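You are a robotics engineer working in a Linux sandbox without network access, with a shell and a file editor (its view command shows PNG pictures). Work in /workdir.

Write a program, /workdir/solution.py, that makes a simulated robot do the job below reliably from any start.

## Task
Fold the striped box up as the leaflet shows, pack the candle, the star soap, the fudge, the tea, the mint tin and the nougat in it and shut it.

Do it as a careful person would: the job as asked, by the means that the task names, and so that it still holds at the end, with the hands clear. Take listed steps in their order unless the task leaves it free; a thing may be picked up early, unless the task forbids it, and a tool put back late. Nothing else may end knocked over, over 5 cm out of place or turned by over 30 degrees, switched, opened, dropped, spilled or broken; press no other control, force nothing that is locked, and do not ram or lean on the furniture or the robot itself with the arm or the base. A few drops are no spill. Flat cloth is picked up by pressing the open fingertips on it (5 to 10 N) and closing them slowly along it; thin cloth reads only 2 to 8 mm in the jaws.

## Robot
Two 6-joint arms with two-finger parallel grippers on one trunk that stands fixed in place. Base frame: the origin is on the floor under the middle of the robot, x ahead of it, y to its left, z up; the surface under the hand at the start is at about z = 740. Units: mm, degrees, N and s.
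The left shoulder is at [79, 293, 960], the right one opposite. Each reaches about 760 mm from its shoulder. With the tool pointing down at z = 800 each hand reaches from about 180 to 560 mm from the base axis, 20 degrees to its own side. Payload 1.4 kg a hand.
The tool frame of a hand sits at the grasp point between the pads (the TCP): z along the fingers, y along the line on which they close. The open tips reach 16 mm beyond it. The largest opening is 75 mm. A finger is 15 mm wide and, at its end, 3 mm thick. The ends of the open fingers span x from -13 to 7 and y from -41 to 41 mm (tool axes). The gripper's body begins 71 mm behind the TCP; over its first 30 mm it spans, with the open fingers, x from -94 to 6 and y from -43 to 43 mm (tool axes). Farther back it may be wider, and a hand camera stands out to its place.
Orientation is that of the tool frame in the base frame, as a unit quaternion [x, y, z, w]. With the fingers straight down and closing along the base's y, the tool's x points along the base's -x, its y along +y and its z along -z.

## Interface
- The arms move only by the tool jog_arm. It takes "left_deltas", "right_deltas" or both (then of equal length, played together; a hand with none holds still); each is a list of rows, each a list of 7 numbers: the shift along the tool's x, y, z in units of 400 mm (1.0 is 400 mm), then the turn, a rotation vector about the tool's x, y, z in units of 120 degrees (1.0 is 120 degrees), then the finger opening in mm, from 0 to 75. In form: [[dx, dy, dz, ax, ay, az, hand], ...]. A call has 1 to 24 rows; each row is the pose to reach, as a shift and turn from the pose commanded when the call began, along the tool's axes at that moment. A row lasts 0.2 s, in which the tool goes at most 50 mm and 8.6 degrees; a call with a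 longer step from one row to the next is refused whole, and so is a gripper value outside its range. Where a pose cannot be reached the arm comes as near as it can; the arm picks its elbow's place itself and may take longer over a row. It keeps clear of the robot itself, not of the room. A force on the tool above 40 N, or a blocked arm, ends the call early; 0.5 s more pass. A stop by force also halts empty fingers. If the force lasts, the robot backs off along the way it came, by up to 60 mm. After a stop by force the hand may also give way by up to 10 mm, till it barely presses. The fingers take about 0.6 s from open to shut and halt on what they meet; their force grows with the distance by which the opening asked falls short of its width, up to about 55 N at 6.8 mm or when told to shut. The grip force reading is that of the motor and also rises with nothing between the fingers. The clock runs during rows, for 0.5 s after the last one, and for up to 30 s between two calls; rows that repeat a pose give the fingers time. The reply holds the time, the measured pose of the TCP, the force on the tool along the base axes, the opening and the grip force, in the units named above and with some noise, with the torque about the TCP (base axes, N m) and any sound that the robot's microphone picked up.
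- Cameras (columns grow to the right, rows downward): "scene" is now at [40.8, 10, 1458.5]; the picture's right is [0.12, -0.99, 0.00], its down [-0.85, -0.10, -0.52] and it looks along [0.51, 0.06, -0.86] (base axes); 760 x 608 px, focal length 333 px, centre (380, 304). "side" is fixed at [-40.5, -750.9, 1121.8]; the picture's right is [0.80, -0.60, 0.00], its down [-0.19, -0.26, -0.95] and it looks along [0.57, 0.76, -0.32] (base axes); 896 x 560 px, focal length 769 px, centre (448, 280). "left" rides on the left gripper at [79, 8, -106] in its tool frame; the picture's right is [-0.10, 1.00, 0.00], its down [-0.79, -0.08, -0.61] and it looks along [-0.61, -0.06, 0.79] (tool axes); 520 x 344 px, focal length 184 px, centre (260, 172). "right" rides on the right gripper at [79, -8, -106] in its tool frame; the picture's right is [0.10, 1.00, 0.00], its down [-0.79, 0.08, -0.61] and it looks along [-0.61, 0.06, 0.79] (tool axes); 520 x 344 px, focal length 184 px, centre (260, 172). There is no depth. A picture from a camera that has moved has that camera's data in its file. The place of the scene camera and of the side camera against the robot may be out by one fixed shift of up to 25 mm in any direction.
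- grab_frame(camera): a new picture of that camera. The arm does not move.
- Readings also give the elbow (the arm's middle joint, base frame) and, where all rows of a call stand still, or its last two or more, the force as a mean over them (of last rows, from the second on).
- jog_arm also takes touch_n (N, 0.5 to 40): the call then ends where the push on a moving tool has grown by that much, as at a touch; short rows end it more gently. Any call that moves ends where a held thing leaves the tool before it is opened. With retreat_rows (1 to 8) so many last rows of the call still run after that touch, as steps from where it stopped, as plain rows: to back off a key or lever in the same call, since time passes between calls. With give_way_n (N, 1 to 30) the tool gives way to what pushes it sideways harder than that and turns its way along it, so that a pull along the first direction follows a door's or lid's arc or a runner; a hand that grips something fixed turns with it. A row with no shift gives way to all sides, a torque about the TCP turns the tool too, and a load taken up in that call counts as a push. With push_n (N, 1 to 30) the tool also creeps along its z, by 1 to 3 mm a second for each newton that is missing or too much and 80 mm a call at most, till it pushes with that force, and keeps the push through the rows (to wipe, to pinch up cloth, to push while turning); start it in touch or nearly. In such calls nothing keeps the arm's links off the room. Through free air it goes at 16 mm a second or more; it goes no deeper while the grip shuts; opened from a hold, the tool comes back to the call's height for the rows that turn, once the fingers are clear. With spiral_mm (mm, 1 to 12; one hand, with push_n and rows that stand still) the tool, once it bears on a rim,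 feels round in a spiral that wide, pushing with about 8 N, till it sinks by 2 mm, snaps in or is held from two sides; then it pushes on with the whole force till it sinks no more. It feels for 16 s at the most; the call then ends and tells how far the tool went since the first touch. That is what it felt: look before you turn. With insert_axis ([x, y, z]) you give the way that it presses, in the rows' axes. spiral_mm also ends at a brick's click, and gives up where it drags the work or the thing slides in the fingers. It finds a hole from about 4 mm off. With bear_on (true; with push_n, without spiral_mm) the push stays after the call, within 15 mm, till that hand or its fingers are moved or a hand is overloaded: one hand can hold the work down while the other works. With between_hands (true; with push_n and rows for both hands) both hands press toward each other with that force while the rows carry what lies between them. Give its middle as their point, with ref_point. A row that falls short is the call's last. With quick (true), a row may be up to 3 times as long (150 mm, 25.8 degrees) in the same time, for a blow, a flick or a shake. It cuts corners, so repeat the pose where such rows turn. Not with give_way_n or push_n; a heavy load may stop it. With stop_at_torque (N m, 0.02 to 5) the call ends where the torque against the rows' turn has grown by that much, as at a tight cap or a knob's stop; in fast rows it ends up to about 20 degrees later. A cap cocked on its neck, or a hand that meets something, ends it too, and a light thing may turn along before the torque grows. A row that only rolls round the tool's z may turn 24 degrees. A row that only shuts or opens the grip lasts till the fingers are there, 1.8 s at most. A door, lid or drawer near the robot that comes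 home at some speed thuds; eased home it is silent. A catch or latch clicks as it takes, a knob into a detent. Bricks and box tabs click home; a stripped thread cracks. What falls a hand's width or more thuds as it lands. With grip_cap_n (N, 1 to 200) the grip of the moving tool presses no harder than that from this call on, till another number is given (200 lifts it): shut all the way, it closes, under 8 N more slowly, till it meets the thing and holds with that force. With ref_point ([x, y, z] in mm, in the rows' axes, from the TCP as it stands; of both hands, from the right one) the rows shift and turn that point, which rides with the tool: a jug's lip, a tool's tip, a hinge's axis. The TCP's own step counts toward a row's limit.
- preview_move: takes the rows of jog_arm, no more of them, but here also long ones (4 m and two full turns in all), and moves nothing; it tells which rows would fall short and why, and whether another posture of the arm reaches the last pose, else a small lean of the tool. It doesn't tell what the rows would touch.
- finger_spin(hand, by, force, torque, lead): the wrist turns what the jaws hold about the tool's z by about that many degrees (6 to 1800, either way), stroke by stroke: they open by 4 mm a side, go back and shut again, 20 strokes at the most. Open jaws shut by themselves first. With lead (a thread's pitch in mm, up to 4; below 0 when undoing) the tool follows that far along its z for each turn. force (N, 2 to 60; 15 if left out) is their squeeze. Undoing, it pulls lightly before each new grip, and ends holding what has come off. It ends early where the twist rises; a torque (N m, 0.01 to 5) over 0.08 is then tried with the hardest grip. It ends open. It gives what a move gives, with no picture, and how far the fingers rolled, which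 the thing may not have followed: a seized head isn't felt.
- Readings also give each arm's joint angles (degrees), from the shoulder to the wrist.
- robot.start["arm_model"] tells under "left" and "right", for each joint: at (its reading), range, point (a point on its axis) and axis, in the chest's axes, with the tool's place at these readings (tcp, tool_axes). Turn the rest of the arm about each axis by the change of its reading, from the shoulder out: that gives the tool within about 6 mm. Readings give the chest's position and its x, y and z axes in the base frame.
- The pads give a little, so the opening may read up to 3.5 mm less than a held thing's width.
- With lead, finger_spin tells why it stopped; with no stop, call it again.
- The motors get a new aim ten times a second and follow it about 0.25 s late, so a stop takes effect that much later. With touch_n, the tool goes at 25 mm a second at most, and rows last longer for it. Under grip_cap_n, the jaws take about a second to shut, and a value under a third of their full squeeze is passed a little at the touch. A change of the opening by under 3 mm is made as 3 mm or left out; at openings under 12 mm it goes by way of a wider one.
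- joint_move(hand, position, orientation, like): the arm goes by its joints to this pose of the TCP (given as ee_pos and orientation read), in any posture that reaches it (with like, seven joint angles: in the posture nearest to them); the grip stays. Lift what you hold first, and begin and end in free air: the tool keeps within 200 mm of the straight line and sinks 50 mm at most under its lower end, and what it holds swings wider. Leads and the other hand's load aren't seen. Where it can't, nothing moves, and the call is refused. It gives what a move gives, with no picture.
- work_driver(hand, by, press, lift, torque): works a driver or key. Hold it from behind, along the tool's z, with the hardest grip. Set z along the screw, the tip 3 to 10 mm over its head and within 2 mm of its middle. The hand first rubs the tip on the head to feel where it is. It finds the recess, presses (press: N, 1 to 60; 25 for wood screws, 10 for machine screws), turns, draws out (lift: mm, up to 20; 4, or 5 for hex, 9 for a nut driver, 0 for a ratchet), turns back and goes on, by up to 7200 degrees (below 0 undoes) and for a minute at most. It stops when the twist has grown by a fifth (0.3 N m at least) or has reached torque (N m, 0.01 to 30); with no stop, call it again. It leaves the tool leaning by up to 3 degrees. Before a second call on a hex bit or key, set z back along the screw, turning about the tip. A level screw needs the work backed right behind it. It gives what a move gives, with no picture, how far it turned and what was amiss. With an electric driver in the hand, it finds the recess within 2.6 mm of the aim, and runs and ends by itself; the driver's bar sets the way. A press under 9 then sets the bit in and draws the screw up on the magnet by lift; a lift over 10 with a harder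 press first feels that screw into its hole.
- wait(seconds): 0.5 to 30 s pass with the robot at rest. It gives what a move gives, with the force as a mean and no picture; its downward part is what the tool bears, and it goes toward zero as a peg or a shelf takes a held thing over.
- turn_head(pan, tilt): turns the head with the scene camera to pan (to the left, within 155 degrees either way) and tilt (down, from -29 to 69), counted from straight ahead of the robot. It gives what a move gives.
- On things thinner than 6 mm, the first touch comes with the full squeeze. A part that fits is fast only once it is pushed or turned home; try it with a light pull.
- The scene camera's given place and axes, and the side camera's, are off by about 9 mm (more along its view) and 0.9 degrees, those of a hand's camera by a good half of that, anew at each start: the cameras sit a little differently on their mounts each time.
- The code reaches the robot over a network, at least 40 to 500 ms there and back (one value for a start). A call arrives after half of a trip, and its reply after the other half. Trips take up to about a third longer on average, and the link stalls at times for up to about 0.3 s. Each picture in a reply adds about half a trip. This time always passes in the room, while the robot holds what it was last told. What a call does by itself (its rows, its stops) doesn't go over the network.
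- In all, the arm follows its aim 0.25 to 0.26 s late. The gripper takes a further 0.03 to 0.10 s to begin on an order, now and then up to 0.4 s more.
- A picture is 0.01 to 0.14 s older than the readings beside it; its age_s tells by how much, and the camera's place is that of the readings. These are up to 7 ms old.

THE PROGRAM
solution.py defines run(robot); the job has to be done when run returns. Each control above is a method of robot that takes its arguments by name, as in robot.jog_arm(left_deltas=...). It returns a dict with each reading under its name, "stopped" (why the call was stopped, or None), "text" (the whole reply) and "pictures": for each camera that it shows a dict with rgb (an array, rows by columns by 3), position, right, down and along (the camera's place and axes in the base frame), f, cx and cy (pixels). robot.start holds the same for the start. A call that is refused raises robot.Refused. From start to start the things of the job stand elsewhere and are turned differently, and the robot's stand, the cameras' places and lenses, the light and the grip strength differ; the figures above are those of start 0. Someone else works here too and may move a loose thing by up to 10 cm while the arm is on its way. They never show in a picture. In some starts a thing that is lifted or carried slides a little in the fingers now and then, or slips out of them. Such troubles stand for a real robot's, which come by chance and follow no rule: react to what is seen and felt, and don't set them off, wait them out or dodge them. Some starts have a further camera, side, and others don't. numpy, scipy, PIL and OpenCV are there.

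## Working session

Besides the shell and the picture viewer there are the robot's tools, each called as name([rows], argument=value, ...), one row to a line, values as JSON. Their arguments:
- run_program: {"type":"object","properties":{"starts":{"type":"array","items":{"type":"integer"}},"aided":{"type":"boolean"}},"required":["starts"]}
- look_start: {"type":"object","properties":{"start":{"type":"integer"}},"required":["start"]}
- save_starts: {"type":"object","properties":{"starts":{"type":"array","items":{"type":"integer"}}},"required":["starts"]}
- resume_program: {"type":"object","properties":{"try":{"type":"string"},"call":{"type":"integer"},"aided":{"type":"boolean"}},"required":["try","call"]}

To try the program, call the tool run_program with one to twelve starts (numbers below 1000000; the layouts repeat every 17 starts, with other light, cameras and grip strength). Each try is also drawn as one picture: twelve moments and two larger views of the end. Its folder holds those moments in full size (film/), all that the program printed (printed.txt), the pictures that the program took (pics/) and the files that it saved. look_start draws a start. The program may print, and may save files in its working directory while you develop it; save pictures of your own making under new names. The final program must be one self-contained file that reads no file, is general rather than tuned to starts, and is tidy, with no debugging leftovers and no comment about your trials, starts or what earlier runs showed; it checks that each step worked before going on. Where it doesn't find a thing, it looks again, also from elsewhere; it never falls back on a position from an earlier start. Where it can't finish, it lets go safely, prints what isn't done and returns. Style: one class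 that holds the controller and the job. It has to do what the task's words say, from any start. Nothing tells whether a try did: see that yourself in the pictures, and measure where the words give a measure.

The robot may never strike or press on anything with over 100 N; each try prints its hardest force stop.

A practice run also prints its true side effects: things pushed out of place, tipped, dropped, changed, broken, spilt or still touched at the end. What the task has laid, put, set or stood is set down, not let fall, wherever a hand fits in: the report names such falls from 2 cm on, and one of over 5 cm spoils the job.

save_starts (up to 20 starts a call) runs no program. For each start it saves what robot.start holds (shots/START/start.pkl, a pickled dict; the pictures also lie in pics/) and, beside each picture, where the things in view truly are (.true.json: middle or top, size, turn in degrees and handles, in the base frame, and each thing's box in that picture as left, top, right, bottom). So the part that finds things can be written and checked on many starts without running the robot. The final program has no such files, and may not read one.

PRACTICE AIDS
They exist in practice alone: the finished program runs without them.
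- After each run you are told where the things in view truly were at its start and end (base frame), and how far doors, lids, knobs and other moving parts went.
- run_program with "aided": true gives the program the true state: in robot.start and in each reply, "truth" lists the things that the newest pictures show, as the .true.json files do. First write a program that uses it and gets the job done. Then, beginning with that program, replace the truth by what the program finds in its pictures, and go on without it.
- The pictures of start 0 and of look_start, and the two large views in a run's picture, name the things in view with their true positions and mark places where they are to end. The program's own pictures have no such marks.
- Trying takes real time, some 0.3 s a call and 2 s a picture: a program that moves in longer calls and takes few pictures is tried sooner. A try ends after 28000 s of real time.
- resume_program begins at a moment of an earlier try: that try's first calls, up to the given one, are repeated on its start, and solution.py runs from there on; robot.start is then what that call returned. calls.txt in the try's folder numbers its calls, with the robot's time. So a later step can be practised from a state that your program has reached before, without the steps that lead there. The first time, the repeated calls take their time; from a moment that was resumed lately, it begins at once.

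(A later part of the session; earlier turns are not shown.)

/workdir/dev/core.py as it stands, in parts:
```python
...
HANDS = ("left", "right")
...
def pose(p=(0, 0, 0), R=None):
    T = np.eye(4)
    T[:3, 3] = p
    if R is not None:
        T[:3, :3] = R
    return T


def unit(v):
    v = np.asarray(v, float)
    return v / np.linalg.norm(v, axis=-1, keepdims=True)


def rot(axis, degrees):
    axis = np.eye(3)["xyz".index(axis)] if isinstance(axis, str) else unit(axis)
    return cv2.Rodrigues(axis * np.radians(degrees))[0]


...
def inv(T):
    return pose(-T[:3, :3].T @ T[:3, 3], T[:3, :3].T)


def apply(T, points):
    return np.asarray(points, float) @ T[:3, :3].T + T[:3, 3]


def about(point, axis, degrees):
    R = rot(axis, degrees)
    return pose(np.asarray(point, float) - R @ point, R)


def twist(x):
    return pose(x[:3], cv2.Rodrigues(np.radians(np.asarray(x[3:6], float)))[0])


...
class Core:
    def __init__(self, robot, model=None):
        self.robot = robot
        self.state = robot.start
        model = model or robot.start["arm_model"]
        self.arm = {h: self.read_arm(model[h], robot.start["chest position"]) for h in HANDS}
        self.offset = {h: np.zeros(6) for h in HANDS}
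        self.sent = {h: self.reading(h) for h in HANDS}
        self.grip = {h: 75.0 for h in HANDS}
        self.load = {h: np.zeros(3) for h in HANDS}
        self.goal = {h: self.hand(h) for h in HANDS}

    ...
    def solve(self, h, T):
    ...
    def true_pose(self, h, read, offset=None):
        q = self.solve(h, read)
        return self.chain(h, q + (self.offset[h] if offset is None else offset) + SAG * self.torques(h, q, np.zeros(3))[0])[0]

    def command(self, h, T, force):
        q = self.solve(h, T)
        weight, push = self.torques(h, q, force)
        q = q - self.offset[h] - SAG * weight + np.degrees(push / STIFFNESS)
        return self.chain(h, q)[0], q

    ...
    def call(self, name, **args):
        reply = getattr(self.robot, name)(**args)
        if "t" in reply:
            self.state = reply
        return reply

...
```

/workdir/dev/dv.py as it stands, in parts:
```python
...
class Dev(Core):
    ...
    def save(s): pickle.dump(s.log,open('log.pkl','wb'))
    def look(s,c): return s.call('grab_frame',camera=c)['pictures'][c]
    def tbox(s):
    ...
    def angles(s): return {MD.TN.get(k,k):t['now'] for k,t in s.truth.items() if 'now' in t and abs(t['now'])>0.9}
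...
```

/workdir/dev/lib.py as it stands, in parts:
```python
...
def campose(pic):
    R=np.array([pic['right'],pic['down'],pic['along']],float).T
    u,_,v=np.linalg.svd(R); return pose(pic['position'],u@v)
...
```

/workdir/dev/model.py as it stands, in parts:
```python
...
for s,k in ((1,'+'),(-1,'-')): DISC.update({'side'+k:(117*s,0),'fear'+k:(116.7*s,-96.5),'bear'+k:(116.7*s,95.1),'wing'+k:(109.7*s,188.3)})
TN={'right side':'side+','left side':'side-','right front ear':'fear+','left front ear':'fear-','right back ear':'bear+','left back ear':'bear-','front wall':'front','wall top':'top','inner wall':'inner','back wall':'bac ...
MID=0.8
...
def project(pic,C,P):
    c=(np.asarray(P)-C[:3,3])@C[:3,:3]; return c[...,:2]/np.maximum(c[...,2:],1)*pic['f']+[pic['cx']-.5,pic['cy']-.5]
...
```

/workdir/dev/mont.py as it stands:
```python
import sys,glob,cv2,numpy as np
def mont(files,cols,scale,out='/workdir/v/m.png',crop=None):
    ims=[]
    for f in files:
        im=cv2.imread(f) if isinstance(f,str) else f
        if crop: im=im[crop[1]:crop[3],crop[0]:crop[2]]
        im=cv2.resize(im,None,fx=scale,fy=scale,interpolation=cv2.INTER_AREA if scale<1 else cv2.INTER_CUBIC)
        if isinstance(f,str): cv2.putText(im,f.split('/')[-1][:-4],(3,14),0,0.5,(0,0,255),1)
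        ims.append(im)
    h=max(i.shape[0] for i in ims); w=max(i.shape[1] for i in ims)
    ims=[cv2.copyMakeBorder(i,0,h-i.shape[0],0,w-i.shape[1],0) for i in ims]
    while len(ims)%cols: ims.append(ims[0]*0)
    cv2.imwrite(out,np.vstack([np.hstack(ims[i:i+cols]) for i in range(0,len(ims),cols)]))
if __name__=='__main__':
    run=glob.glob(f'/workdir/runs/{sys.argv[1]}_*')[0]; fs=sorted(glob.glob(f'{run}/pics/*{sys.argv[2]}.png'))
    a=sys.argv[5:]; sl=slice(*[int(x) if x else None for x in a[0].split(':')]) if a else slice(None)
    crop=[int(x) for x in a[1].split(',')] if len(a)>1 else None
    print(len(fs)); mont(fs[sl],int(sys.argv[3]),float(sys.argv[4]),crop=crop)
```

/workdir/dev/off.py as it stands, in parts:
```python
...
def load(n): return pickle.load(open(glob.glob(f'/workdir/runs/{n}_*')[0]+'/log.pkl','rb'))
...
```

View /workdir/v/b.png

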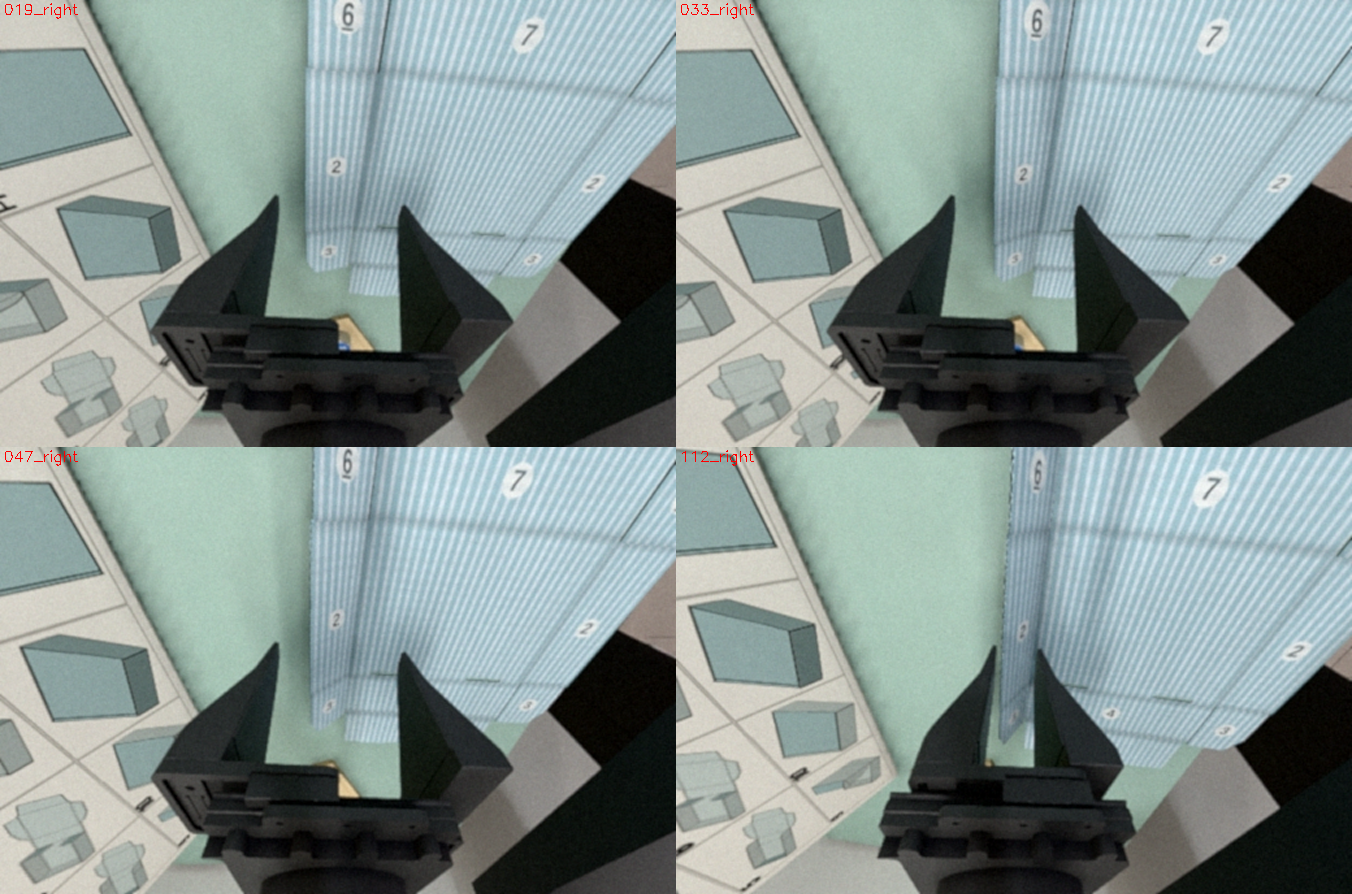

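```bash
cd /workdir; cat > /tmp/col.py <<'E'
import sys,json,pickle; sys.path.insert(0,'/workdir/dev')
from dv import *
for st in range(17):
    S=pickle.load(open(f'/workdir/shots/{st}/start.pkl','rb')); o=f'{st:2d} '
    T={t['name']:t for t in json.load(open(f'/workdir/shots/{st}/pics/000_scene.true.json'))['things']}
    b=T['striped box']; B=pose([*b['centre'][:2],740],rot('z',b['yaw']))
    for c in ('scene','left','right'):
        pic=S['pictures'][c]; f=cv2.GaussianBlur(pic['rgb'].astype(np.float32),(0,0),2.5); Y=f.mean(2)
        a=np.log((f[...,2]+1)/(f[...,1]+1)); r=np.log((f[...,0]+1)/(f[...,1]+1))
        m=np.zeros(Y.shape,np.uint8); cv2.fillPoly(m,[MD.project(pic,inv(B)@MD.campose(pic),np.c_[MD.OUT,np.zeros(len(MD.OUT))]).astype(np.int32)],1)
        m=(cv2.erode(m,np.ones((15,15)))>0)&(Y>100)&(r<-.04)
        g=-a-r; ok=(Y>90)&(r<-.03)&(a<0); t=ok&(g>np.percentile(g[ok],40))
        w=(Y>120)&(r>-.03)&(a>-.2)
        o+=f'| {c[0]} table {np.median(r[t]):.2f} {np.median(a[t]):.2f} Y{np.median(Y[t]):.0f} card '+(f'{np.median(r[m])-np.median(r[t]):.2f} {np.median(a[m])-np.median(a[t]):.2f}' if m.sum()>200 else '  --  --  ')+f' w {np.median(r[w])-np.median(r[t]):.2f} {np.median(a[w])-np.median(a[t]):.2f}'
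    print(o)
E
python3 /tmp/col.py; python3 -c "
import sys; sys.path.insert(0,'dev')
from mont import mont
mont([f'shots/{i}/pics/000_right.png' for i in range(16)],4,.75)"
```

```text
 0 | s table -0.13 -0.09 Y154 card 0.03 0.12 w 0.16 0.05| l table -0.17 -0.07 Y137 card 0.03 0.12 w 0.16 0.04| r table -0.17 -0.06 Y146 card 0.04 0.11 w 0.16 0.04
 1 | s table -0.15 -0.08 Y139 card 0.03 0.13 w 0.16 0.05| l table -0.15 -0.10 Y129 card 0.03 0.14 w 0.16 0.05| r table -0.12 -0.11 Y115 card 0.03 0.13 w 0.16 0.05
 2 | s table -0.16 -0.09 Y149 card 0.03 0.12 w 0.16 0.05| l table -0.15 -0.10 Y127 card 0.03 0.13 w 0.16 0.04| r table -0.11 -0.11 Y151 card 0.03 0.12 w 0.16 0.04
 3 | s table -0.13 -0.08 Y144 card 0.02 0.12 w 0.16 0.05| l table -0.13 -0.09 Y154 card 0.03 0.13 w 0.16 0.05| r table -0.12 -0.08 Y143 card 0.03 0.12 w 0.16 0.04
 4 | s table -0.18 -0.05 Y164 card 0.02 0.11 w 0.17 0.05| l table -0.11 -0.10 Y127 card 0.03 0.13 w 0.15 0.05| r table -0.14 -0.10 Y117 card 0.03 0.14 w 0.16 0.05
 5 | s table -0.17 -0.04 Y186 card 0.03 0.06 w 0.17 0.03| l table -0.14 -0.07 Y188 card 0.03 0.08 w 0.15 0.03| r table -0.15 -0.07 Y190 card 0.03 0.09 w 0.15 0.03
 6 | s table -0.15 -0.11 Y152 card 0.03 0.12 w 0.16 0.05| l table -0.14 -0.12 Y135 card 0.03 0.13 w 0.16 0.04| r table -0.12 -0.10 Y166 card 0.03 0.12 w 0.15 0.04
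 7 | s table -0.16 -0.05 Y152 card 0.03 0.12 w 0.16 0.04| l table -0.12 -0.10 Y144 card 0.03 0.12 w 0.15 0.04| r table -0.12 -0.10 Y142 card 0.03 0.12 w 0.15 0.04
 8 | s table -0.11 -0.12 Y155 card 0.02 0.13 w 0.16 0.05| l table -0.17 -0.10 Y157 card 0.03 0.12 w 0.16 0.04| r table -0.10 -0.12 Y184 card 0.03 0.11 w 0.16 0.03
 9 | s table -0.15 -0.10 Y145 card 0.03 0.13 w 0.16 0.05| l table -0.17 -0.09 Y134 card 0.03 0.13 w 0.15 0.05| r table -0.08 -0.12 Y148 card 0.03 0.12 w 0.15 0.04
10 | s table -0.12 -0.11 Y153 card 0.03 0.13 w 0.16 0.05| l table -0.08 -0.14 Y120 card 0.03 0.14 w 0.15 0.05| r table -0.13 -0.08 Y134 card 0.03 0.12 w 0.15 0.04
11 | s table -0.16 -0.09 Y154 card 0.03 0.12 w 0.16 0.05| l table -0.15 -0.10 Y131 card 0.03 0.13 w 0.15 0.05| r table -0.14 -0.09 Y165 card 0.03 0.12 w 0.16 0.04
12 | s table -0.13 -0.11 Y141 card 0.03 0.13 w 0.17 0.05| l table -0.15 -0.09 Y135 card 0.03 0.13 w 0.15 0.05| r table -0.16 -0.09 Y138 card 0.03 0.13 w 0.15 0.04
13 | s table -0.14 -0.10 Y151 card 0.03 0.13 w 0.16 0.05| l table -0.13 -0.10 Y130 card 0.03 0.13 w 0.15 0.05| r table -0.13 -0.10 Y153 card 0.03 0.13 w 0.15 0.05
14 | s table -0.09 -0.10 Y169 card 0.03 0.12 w 0.15 0.05| l table -0.11 -0.12 Y153 card 0.02 0.13 w 0.15 0.05| r table -0.14 -0.07 Y144 card 0.03 0.12 w 0.15 0.04
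15 | s table -0.05 -0.15 Y129 card   --  --   w 0.16 0.05| l table -0.12 -0.12 Y103 card 0.03 0.13 w 0.16 0.05| r table -0.14 -0.10 Y142 card 0.03 0.13 w 0.16 0.06
16 | s table -0.13 -0.08 Y141 card 0.02 0.12 w 0.16 0.04| l table -0.14 -0.08 Y121 card 0.02 0.13 w 0.15 0.04| r table -0.14 -0.06 Y154 card 0.03 0.12 w 0.16 0.04
```

View /workdir/v/m.png

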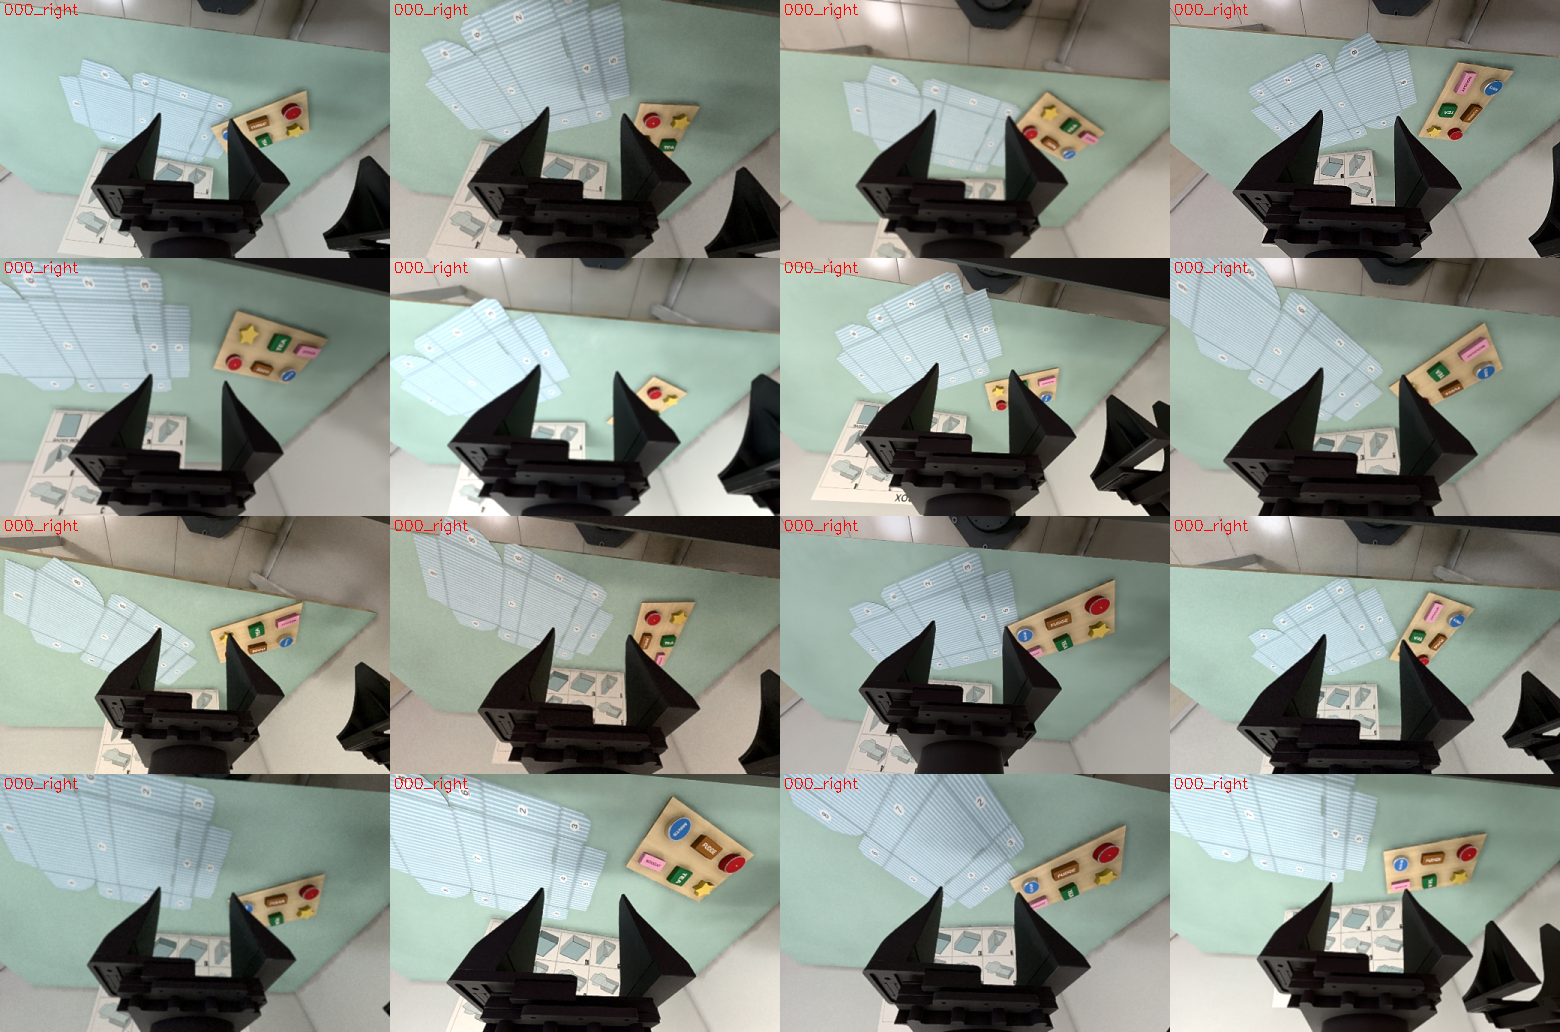

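```bash
cd /workdir; cat > dev/sight.py <<'E'
from core import *
from scipy.optimize import least_squares

TABLE = 740.0
CARD = 1.5
UP = np.array([0.0, 0.0, 1.0])


def mirrored(points):
    return [(-u, v) for u, v in points[::-1]]


def symmetric(points):
    return points + mirrored(points)


def cut_blank():
    """The panels of the blank as name: (parent, point on the crease, fold axis, outline); v runs from front to lid."""
    panels = {"base": (None, (0, 0), (1, 0), symmetric([(91, -69.5), (91, 69.5)])),
              "front": ("base", (0, -69.5), (-1, 0), symmetric([(91, -121.5), (91, -69.5)])),
              "top": ("front", (0, -121.5), (-1, 0), symmetric([(88.5, -126.4), (88.5, -121.5)])),
              "inner": ("top", (0, -126.4), (-1, 0), symmetric([(85.3, -176.8), (88.5, -126.4)])),
              "back": ("base", (0, 69.5), (1, 0), symmetric([(91, 69.5), (91, 122.5)])),
              "lid": ("back", (0, 122.5), (1, 0), symmetric([(87.7, 122.5), (87.7, 254)])),
              "flap": ("lid", (0, 254), (1, 0), symmetric([(82, 254), (72, 299.3)]))}
    for s, end, way in ((1, "near", list), (-1, "far", mirrored)):
        side = end + " side"
        panels[side] = ("base", (91 * s, 0), (0, -s), way([(91, -67.2), (143, -67.2), (143, 67.2), (91, 67.2)]))
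        panels[end + " front ear"] = (side, (0, -67.2), (-1, 0), way([(92.3, -127.3), (130.5, -127.3), (141.2, -108), (141.2, -67.2), (92.3, -67.2)]))
        panels[end + " back ear"] = (side, (0, 67.2), (1, 0), way([(92.3, 67.2), (141.2, 67.2), (141.2, 103), (130.5, 124), (92.3, 124)]))
        panels[end + " wing"] = ("lid", (87.7 * s, 0), (0, -s), way([(87.7, 124.5), (103.9, 130.5), (118.4, 146), (132.5, 174.5), (132.5, 232.4), (87.7, 250)]))
    return panels


PANELS = cut_blank()


def frames(angles):
    """Where each panel lies in the frame of the box."""
    found = {"base": pose(UP * CARD / 2)}
    for name, (parent, point, axis, _) in list(PANELS.items())[1:]:
        found[name] = found[parent] @ about([*point, 0], [*axis, 0], angles.get(name, 0))
    return found


def carried(name, by):
    return name is not None and (name == by or carried(PANELS[name][0], by))


def rim(step):
    """Points along all panel edges: panel, place and outward normal, in the flat blank."""
    names, points, normals = [], [], []
    for name, (_, _, _, outline) in PANELS.items():
        for a, b in zip(np.array(outline, float), np.roll(outline, -1, 0)):
            count = int(np.linalg.norm(b - a) / step)
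            for i in range(count):
                names.append(name)
                points.append([*(a + (b - a) * (i + 0.5) / count), 0])
                normals.append(unit([b[1] - a[1], a[0] - b[0], 0]))
    return np.array(names), np.array(points), np.array(normals)


RIM = rim(5)


def covered(eye, points, placed):
    """Which lines of sight, from the eye through the points, meet a panel."""
    met = np.zeros(len(points), bool)
    for name, T in placed.items():
        start, way = apply(inv(T), eye), (points - eye) @ T[:3, :3]
        far = -start[2] / np.where(abs(way[:, 2]) < 1e-9, 1e-9, way[:, 2])
        spot = start[:2] + far[:, None] * way[:, :2]
        outline = np.array(PANELS[name][3], float)
        edge, reach = np.roll(outline, -1, 0) - outline, spot[:, None] - outline
        met |= (far > 0) & (edge[:, 0] * reach[..., 1] - edge[:, 1] * reach[..., 0] > -0.5 * np.linalg.norm(edge, axis=1)).all(1)
    return met


def project(view, C, points):
    local = (np.asarray(points, float) - C[:3, 3]) @ C[:3, :3]
    return local[..., :2] / np.maximum(local[..., 2:], 1) * view["f"] + view["centre"]


def rays(view, C, pixels):
    flat = (np.asarray(pixels, float) - view["centre"]) / view["f"]
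    return np.concatenate([flat, np.ones_like(flat[..., :1])], -1) @ C[:3, :3].T


def sample(image, pixels):
    return cv2.remap(image, np.clip(pixels, -9, 9999).astype(np.float32), None, cv2.INTER_LINEAR)


def blur(image, sigma):
    return cv2.GaussianBlur(image, (0, 0), sigma)


def level(T):
    return pose([*T[:2, 3], TABLE], rot("z", heading(T[:3, 0])))


def heading(v):
    return np.degrees(np.arctan2(v[1], v[0]))


def nudge(x, pivot):
    return pose(pivot) @ twist(x) @ pose(-np.asarray(pivot, float))


def nominal_mount(h):
    s = 1 if h == "left" else -1
    u, _, v = np.linalg.svd([[-0.097 * s, -0.787, -0.609], [0.995, -0.077 * s, -0.06 * s], [0, -0.612, 0.791]])
    return pose([79.5, 7.77 * s, -106.3], u @ v)


class Sight(Core):
    def __init__(self, robot, model=None):
        super().__init__(robot, model)
        self.mount = {h: nominal_mount(h) for h in HANDS}
        self.head = np.eye(4)
        self.tint = {}
        self.box = None
        self.angles = dict.fromkeys(list(PANELS)[1:], 0.0)
        self.sightings, self.tips, self.stands = [], [], []
        self.errors = np.zeros(30)

    # Pictures

    def look(self, camera):
        return self.prepare(camera, self.call("grab_frame", camera=camera)["pictures"][camera])

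    def prepare(self, camera, picture):
        """Adds to a picture its colours relative to the table's, which the camera's cast doesn't change."""
        rgb = np.asarray(picture["rgb"], np.float32) + 1
        chroma = lambda image: np.log(image[..., ::2] / image[..., 1:2])
        soft, fine = chroma(blur(rgb, 2.0)), chroma(blur(rgb, 0.8))
        light = blur(rgb.mean(2), 1.5)
        if camera not in self.tint:
            green = -soft.sum(2)
            pale = (light > 80) & (soft[..., 0] < -0.02) & (soft[..., 1] < -0.01) & (green < 0.4)
            top = pale & (green > np.percentile(green[pale], 50))
            self.tint[camera] = np.median(soft[top], 0), np.median(light[top])
        tint, bright = self.tint[camera]
        soft, fine = soft - tint, fine - tint
        lit = cv2.erode((light > 0.5 * bright).astype(np.float32), np.ones((3, 3)))
        card = np.clip((soft[..., 1] - 0.45 * abs(soft[..., 0] - 0.02) - 0.035) / 0.02, -1, 1) * lit
        given = pose(picture["position"], np.c_[picture["right"], picture["down"], picture["along"]])
        return dict(camera=camera, given=given, f=picture["f"], centre=np.array([picture["cx"], picture["cy"]]) - 0.5,
                    rgb=rgb, chroma=soft, lit=lit, card=card, paler=np.clip(fine[..., 1] + 0.5 * fine[..., 0], -0.05, 0.18))

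    def camera(self, view):
        h = view["camera"]
        if h not in HANDS:
            return view["given"] @ self.head
        return self.true_pose(h, view["given"] @ inv(nominal_mount(h))) @ self.mount[h]

    def silhouette(self, view, C, angles):
        """The rim points that a camera sees against the background, with their pixels and outward directions."""
        placed = frames(angles)
        names, flat, normals = RIM
        T = np.array([placed[name] for name in names])
        points = np.einsum("nij,nj->ni", T[:, :3, :3], flat) + T[:, :3, 3]
        out, face = np.einsum("nij,nj->ni", T[:, :3, :3], normals), T[:, :3, 2]
        pixels = project(view, C, points)
        along = project(view, C, points + np.cross(face, out)) - pixels
        across = unit(np.c_[along[:, 1], -along[:, 0]] + 1e-9)
        across *= np.sign(((project(view, C, points + out) - pixels) * across).sum(1))[:, None]
        points = points + face * CARD / 2 * np.sign(((project(view, C, points + face) - pixels) * across).sum(1))[:, None]
        keep = ((points - C[:3, 3]) @ C[:3, 2] > 30) & (abs(pixels - view["centre"]) < view["centre"] + 40).all(1)
        for gap in (2, 6):
            keep &= ~covered(C[:3, 3], C[:3, 3] + rays(view, C, pixels + gap * across), placed)
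        keep &= covered(C[:3, 3], C[:3, 3] + rays(view, C, pixels - 2 * across), placed)
        return names[keep], points[keep], project(view, C, points[keep]), across[keep], placed

    @staticmethod
    def edges(view, pixels, across, reach):
        """How far from each pixel, along its direction, the card ends; and where that could be seen at all."""
        spots = pixels[:, None] + across[:, None] * np.arange(-reach - 3, reach + 4)[:, None]
        step = cv2.filter2D(sample(view["paler"], spots), -1, np.array([[1, 1, 1, 0, -1, -1, -1]]) / 3)[:, 3:-3]
        clear = cv2.erode(sample(view["lit"], spots), np.ones((1, 7)))[:, 3:-3] > 0.99
        step = step * clear
        rows, best = np.arange(len(step)), np.clip((step * np.hanning(6 * reach + 1)[2 * reach:4 * reach + 1]).argmax(1), 1, 2 * reach - 1)
        before, peak, after = step[rows, best - 1], step[rows, best], step[rows, best + 1]
        shift = best - reach + np.clip(0.5 * (before - after) / np.minimum(before - 2 * peak + after, -1e-6), -1, 1)
        green = np.linalg.norm(sample(view["chroma"], spots[:, -2:-1])[:, 0], axis=1) < 0.07
        on_card = sample(view["card"], spots[:, -2:-1])[:, 0] > 0.5
        return shift, peak > 0.045, clear[:, reach] & (green | on_card)

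    def fit(self, view, C, angles, spread, free=None, pivot=(0, 0, 0), reaches=(14, 9, 6, 4, 3, 3)):
        """Fits the camera's pose in the box's frame, and the free angles, to the outline of the card."""
        free = free or {}
        x, weight = np.zeros(6 + len(free)), np.diag(1 / np.square([*spread, *free.values()]))
        result = dict(C=C, angles=angles, share=0, count=0, sigma=dict(free), information=np.zeros((6, 6)))
        for reach in reaches:
            seen, now = nudge(x, pivot) @ C, {**angles, **{name: angles[name] + x[6 + i] for i, name in enumerate(free)}}
            names, points, pixels, across, placed = self.silhouette(view, seen, now)
            if len(points) < 10:
                return result
            shift, found, open_to_view = self.edges(view, pixels, across, reach)
            local = (points - seen[:3, 3]) @ seen[:3, :3]
            slope = np.c_[across, -(across * local[:, :2]).sum(1) / local[:, 2]] * view["f"] / local[:, 2:] @ seen[:3, :3].T
            J = [-slope, -np.radians(np.cross(points - pivot - x[:3], slope))]
            for name in free:
                _, point, axis, _ = PANELS[name]
                sweep = np.cross(placed[name][:3, :3] @ [*axis, 0], points - apply(placed[name], [*point, 0]))
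                J.append((np.radians((sweep * slope).sum(1)) * [carried(other, name) for other in names])[:, None])
            J, scale, change = np.hstack(J), max(reach / 4, 0.7), np.zeros_like(x)
            for _ in range(6):
                miss = shift - J @ change
                trust = found / (scale ** 2 + miss ** 2) / 4
                information = J.T @ (J * trust[:, None])
                change = np.linalg.solve(information + weight, J.T @ (trust * shift) - weight @ x)
            x = x + change
        good = found & (abs(miss) < 1.5)
        sigma = np.sqrt(np.diag(np.linalg.inv(information + weight)))
        return dict(C=nudge(x, pivot) @ C, angles={**angles, **{name: angles[name] + x[6 + i] for i, name in enumerate(free)}},
                    share=(good & open_to_view).sum() / max(open_to_view.sum(), 1), count=good.sum(),
                    sigma=dict(zip(free, sigma[6:])), information=information[:6, :6], doubt=sigma[:6])

    def search(self, view, C, angles, radius, turn, step=8):
        """Slides and turns the box over the table to where the picture shows card inside its outline and none outside."""
        _, points, pixels, across, _ = self.silhouette(view, C, angles)
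        if len(points) < 10:
            return C
        depth = ((points - C[:3, 3]) @ C[:3, 2])[:, None]
        pick = slice(None, None, len(points) // 120 + 1)
        inside, outside = ((C[:3, 3] + rays(view, C, pixels + gap * across * view["f"] / depth) * depth)[pick] for gap in (-step, step))
        line = np.arange(-(radius // step), radius // step + 1) * step
        shifts = np.stack([*np.meshgrid(line, line), np.zeros((len(line),) * 2)], -1).reshape(-1, 1, 3)
        best = -np.inf, C
        for angle in np.arange(-(turn // 3), turn // 3 + 1) * 3:
            R = rot("z", angle)
            score = sum(sign * sample(view["card"], project(view, C, ring @ R.T + shifts)).sum(1) for sign, ring in ((1, inside), (-1, outside)))
            score = score - 0.02 * (np.linalg.norm(shifts[:, 0], axis=1) + abs(angle))
            if score.max() > best[0]:
                best = score.max(), inv(pose(shifts[score.argmax(), 0], R)) @ C
        return best[1]

    def from_above(self, view, image, corner, size, z=TABLE, scale=2):
        """A map of a level plane: rows along x and columns along y from the corner, so many mm a cell."""
        x, y = np.meshgrid(*(c + scale * np.arange(s // scale) for c, s in zip(corner, size)), indexing="ij")
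        return sample(image, project(view, self.camera(view), np.dstack([x, y, np.full(x.shape, z)])))

    def find_blank(self, view):
        """The flat blank anywhere on the table, or None."""
        corner = np.array([80, -700])
        card = cv2.morphologyEx((self.from_above(view, view["card"], corner, (800, 1100)) > 0).astype(np.uint8), cv2.MORPH_OPEN, np.ones((7, 7)))
        count, _, stats, middles = cv2.connectedComponentsWithStats(card)
        if count < 2:
            return None
        middle, fits = corner + 2 * middles[1 + stats[1:, 4].argmax()][::-1], []
        for yaw in range(0, 360, 45):
            guess = pose([*middle, TABLE], rot("z", yaw)) @ pose([0, -60, 0])
            C = self.search(view, inv(guess) @ self.camera(view), {}, 64, 24)
            fits.append(self.fit(view, C, {}, (15, 15, 8, 1, 1, 4), reaches=(8, 5, 3, 3)))
        best = max(fits, key=lambda fit: fit["count"])
        return best if best["share"] > 0.7 and best["count"] > 90 else None

    # Calibration

    def note_fingertips(self, view):
        h = view["camera"]
        for side in (-1, 1):
            tip = np.array([5.8, side * (self.state[h + "_width"] / 2 + 1.4), 16])
            left, top = (project(view, self.mount[h], tip) - 16).astype(int)
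            patch = cv2.resize(view["rgb"][top:top + 46, left:left + 32].mean(2), None, fx=4, fy=4, interpolation=cv2.INTER_CUBIC)
            dark, bright = np.percentile(patch[-24:], 5), np.median(patch[:40])
            labels = cv2.connectedComponents((patch < (dark + bright) / 2).astype(np.uint8))[1]
            if bright - dark > 50 and labels[-1].any():
                rows, columns = np.nonzero(labels == np.bincount(labels[-1])[1:].argmax() + 1)
                if rows.min() > 0:
                    apex = np.array([left, top]) + np.array([columns[rows < rows.min() + 4].mean() + 0.5, rows.min()]) / 4 - 0.5
                    self.tips.append((h, tip, (apex - view["centre"]) / view["f"]))

    def note_sighting(self, view, fit):
        loose = np.diag(np.square([0.7, 0.7, 0.5, 0.12, 0.12, 0.15]))
        root = np.linalg.cholesky(np.linalg.inv(np.linalg.inv(fit["information"] + 1e-4 * np.eye(6)) + loose)).T
        self.sightings.append((dict(camera=view["camera"], given=view["given"]), len(self.stands) - 1, fit["C"], root))

    def adopt(self, errors):
        self.errors = errors
        for h, part in zip(HANDS, errors[:24].reshape(2, 12)):
            self.offset[h], self.mount[h] = part[:6], nominal_mount(h) @ twist(part[6:])
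        self.head = twist(errors[24:])

    def adjust(self):
        """Finds the joint offsets, the cameras' seats and the blank's stands that agree best with all sightings."""
        usual = np.array([3, 3, 3, 3, 3, 3, 5, 5, 5, 0.6, 0.6, 0.6] * 2 + [12, 12, 12, 0.9, 0.9, 0.9])
        stand = lambda x, i: self.stands[i] @ twist([*x[30 + 3 * i:32 + 3 * i], 0, 0, 0, x[32 + 3 * i]])

        def misses(x):
            self.adopt(x[:30])
            rows = [x[:30] / usual, x[30:] / 200]
            for view, i, C, root in self.sightings:
                D = inv(stand(x, i)) @ self.camera(view) @ inv(C)
                rows.append(root @ np.r_[D[:3, 3], np.degrees(cv2.Rodrigues(D[:3, :3])[0].ravel())])
            for h, tip, seen in self.tips:
                local = apply(inv(self.mount[h]), tip)
                rows.append((local[:2] / local[2] - seen) * 250)
            return np.concatenate(rows)

        before = {h: self.command(h, self.goal[h], np.zeros(3))[0] for h in HANDS}
        x = least_squares(misses, np.r_[self.errors, np.zeros(3 * len(self.stands))], loss="soft_l1", f_scale=2, max_nfev=12).x
        self.adopt(x[:30])
        self.stands = [stand(x, i) for i in range(len(self.stands))]
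        self.box = self.stands[-1]
        self.goal = {h: self.true_pose(h, before[h]) for h in HANDS}
E
cat > /tmp/t1.py <<'E'
import sys,json,pickle,time; sys.path.insert(0,'/workdir/dev')
from sight import *
np.set_printoptions(precision=1,suppress=True,linewidth=220)
class R: pass
for st in range(17):
    r=R(); r.start=pickle.load(open(f'/workdir/shots/{st}/start.pkl','rb')); s=Sight(r)
    b={t['name']:t for t in json.load(open(f'/workdir/shots/{st}/pics/000_scene.true.json'))['things']}['striped box']
    v=s.prepare('scene',r.start['pictures']['scene']); t=time.time(); f=s.find_blank(v)
    if f is None: print(st,None); continue
    B=level(s.camera(v)@inv(f['C'])); print(st,B[:2,3]-b['centre'][:2],round((heading(B[:3,0])-b['yaw']+180)%360-180,1),round(f['share'],2),f['count'],round(time.time()-t,1))
E
python3 /tmp/t1.py
```

```text
0 [ 10.3 -21.4] 0.2 0.98 210 2.4
1 [-12.8   0.1] -0.8 0.99 169 2.0
2 [20.2 -9.8] 0.7 1.0 227 2.2
3 [33.5 12.1] 1.5 1.0 228 2.8
4 [ -7.4 -12.6] -0.2 1.0 226 2.4
5 [-12.6   0.4] 0.2 0.87 91 2.0
6 [-17.5  -4.2] 0.1 0.99 200 2.1
7 [ -5.3 -16.9] 0.9 0.99 205 1.9
8 [10.5 14.7] 0.3 0.99 188 2.5
9 [-10.6 -17.8] 0.4 0.99 206 2.2
10 [-7.3 21. ] 0.9 0.96 163 2.2
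11 None
12 [17.2 16.1] 0.1 1.0 162 2.0
13 [-14.6  21.6] -1.1 0.99 149 2.0
14 [-8.8 11.8] 1.6 0.99 158 2.1
15 [-6.8 -5.4] -0.6 0.99 141 1.8
16 None
```

```bash
cd /workdir; cat > /tmp/t2.py <<'E'
import sys,json,pickle,time; sys.path.insert(0,'/workdir/dev')
from sight import *
from mont import mont
np.set_printoptions(precision=1,suppress=True,linewidth=220)
class R: pass
for run in ('013_start12','004_start12'):
    L=pickle.load(open(f'/workdir/runs/{run}/log.pkl','rb'))
    for e in L[:1]:
        r=e['r']; print({k:r[k] for k in r if 'ee_pos' in k or 'orient' in k or 'joint' in k})
ims=[]
for st in range(17):
    r=R(); r.start=pickle.load(open(f'/workdir/shots/{st}/start.pkl','rb')); s=Sight(r)
    v=s.prepare('scene',r.start['pictures']['scene']); im=s.from_above(v,v['rgb'],(50,-800),(900,1500),scale=4)[...,::-1].astype(np.uint8).copy()
    for y in (-400,0,400,500): cv2.line(im,((y+800)//4,0),((y+800)//4,300),(0,0,255),1)
    ims.append(im[::-1,::-1])
print(s.arm['right'])
mont(ims[:16],4,1.0)
E
python3 /tmp/t2.py
```

```text
{'left_ee_pos': [282.2, 280.4, 980.2], 'left_orientation': [-0.002, 1.0, -0.002, 0.003], 'left_joint angles': [4.0, -1.5, 0.0, 106.0, 75.2, 89.8, 4.2], 'right_ee_pos': [247.6, -521.6, 977.8], 'right_orientation': [0.004, 1.0, -0.002, -0.001], 'right_joint angles': [-43.7, 10.5, 0.0, 93.6, 75.8, 90.2, -43.2], "left joints allow a turn about the tool's z of": [130.0, -120.0], "right joints allow a turn about the tool's z of": [170.0, -70.0]}
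{'left_ee_pos': [300.7, 331.2, 979.6], 'left_orientation': [-0.002, 1.0, 0.0, 0.002], 'left_joint angles': [-6.3, 2.9, 0.0, 101.7, 75.2, 90.0, -6.1], 'right_ee_pos': [300.3, -481.1, 978.0], 'right_orientation': [-0.001, 1.0, -0.003, 0.003], 'right_joint angles': [-32.4, 13.8, 0.0, 89.5, 76.3, 90.1, -32.5], "left joints allow a turn about the tool's z of": [120.0, -130.0], "right joints allow a turn about the tool's z of": [160.0, -80.0]}
{'base': array([  60., -300.,  960.]), 'shoulder': np.float64(20.00624697956114), 'upper': np.float64(263.9666835038089), 'fore': np.float64(252.1903447794939), 'kink': np.float64(-13.77029917255976), 'neck': np.float64(74.06818197046084), 'wrist': array([ -44. ,    0. , -166.3]), 'range': array([[-148.,  173.],
       [ -88.,  118.],
       [   2.,  175.],
       [ -88.,   88.],
       [   2.,  178.],
       [-118.,  118.]])}
```

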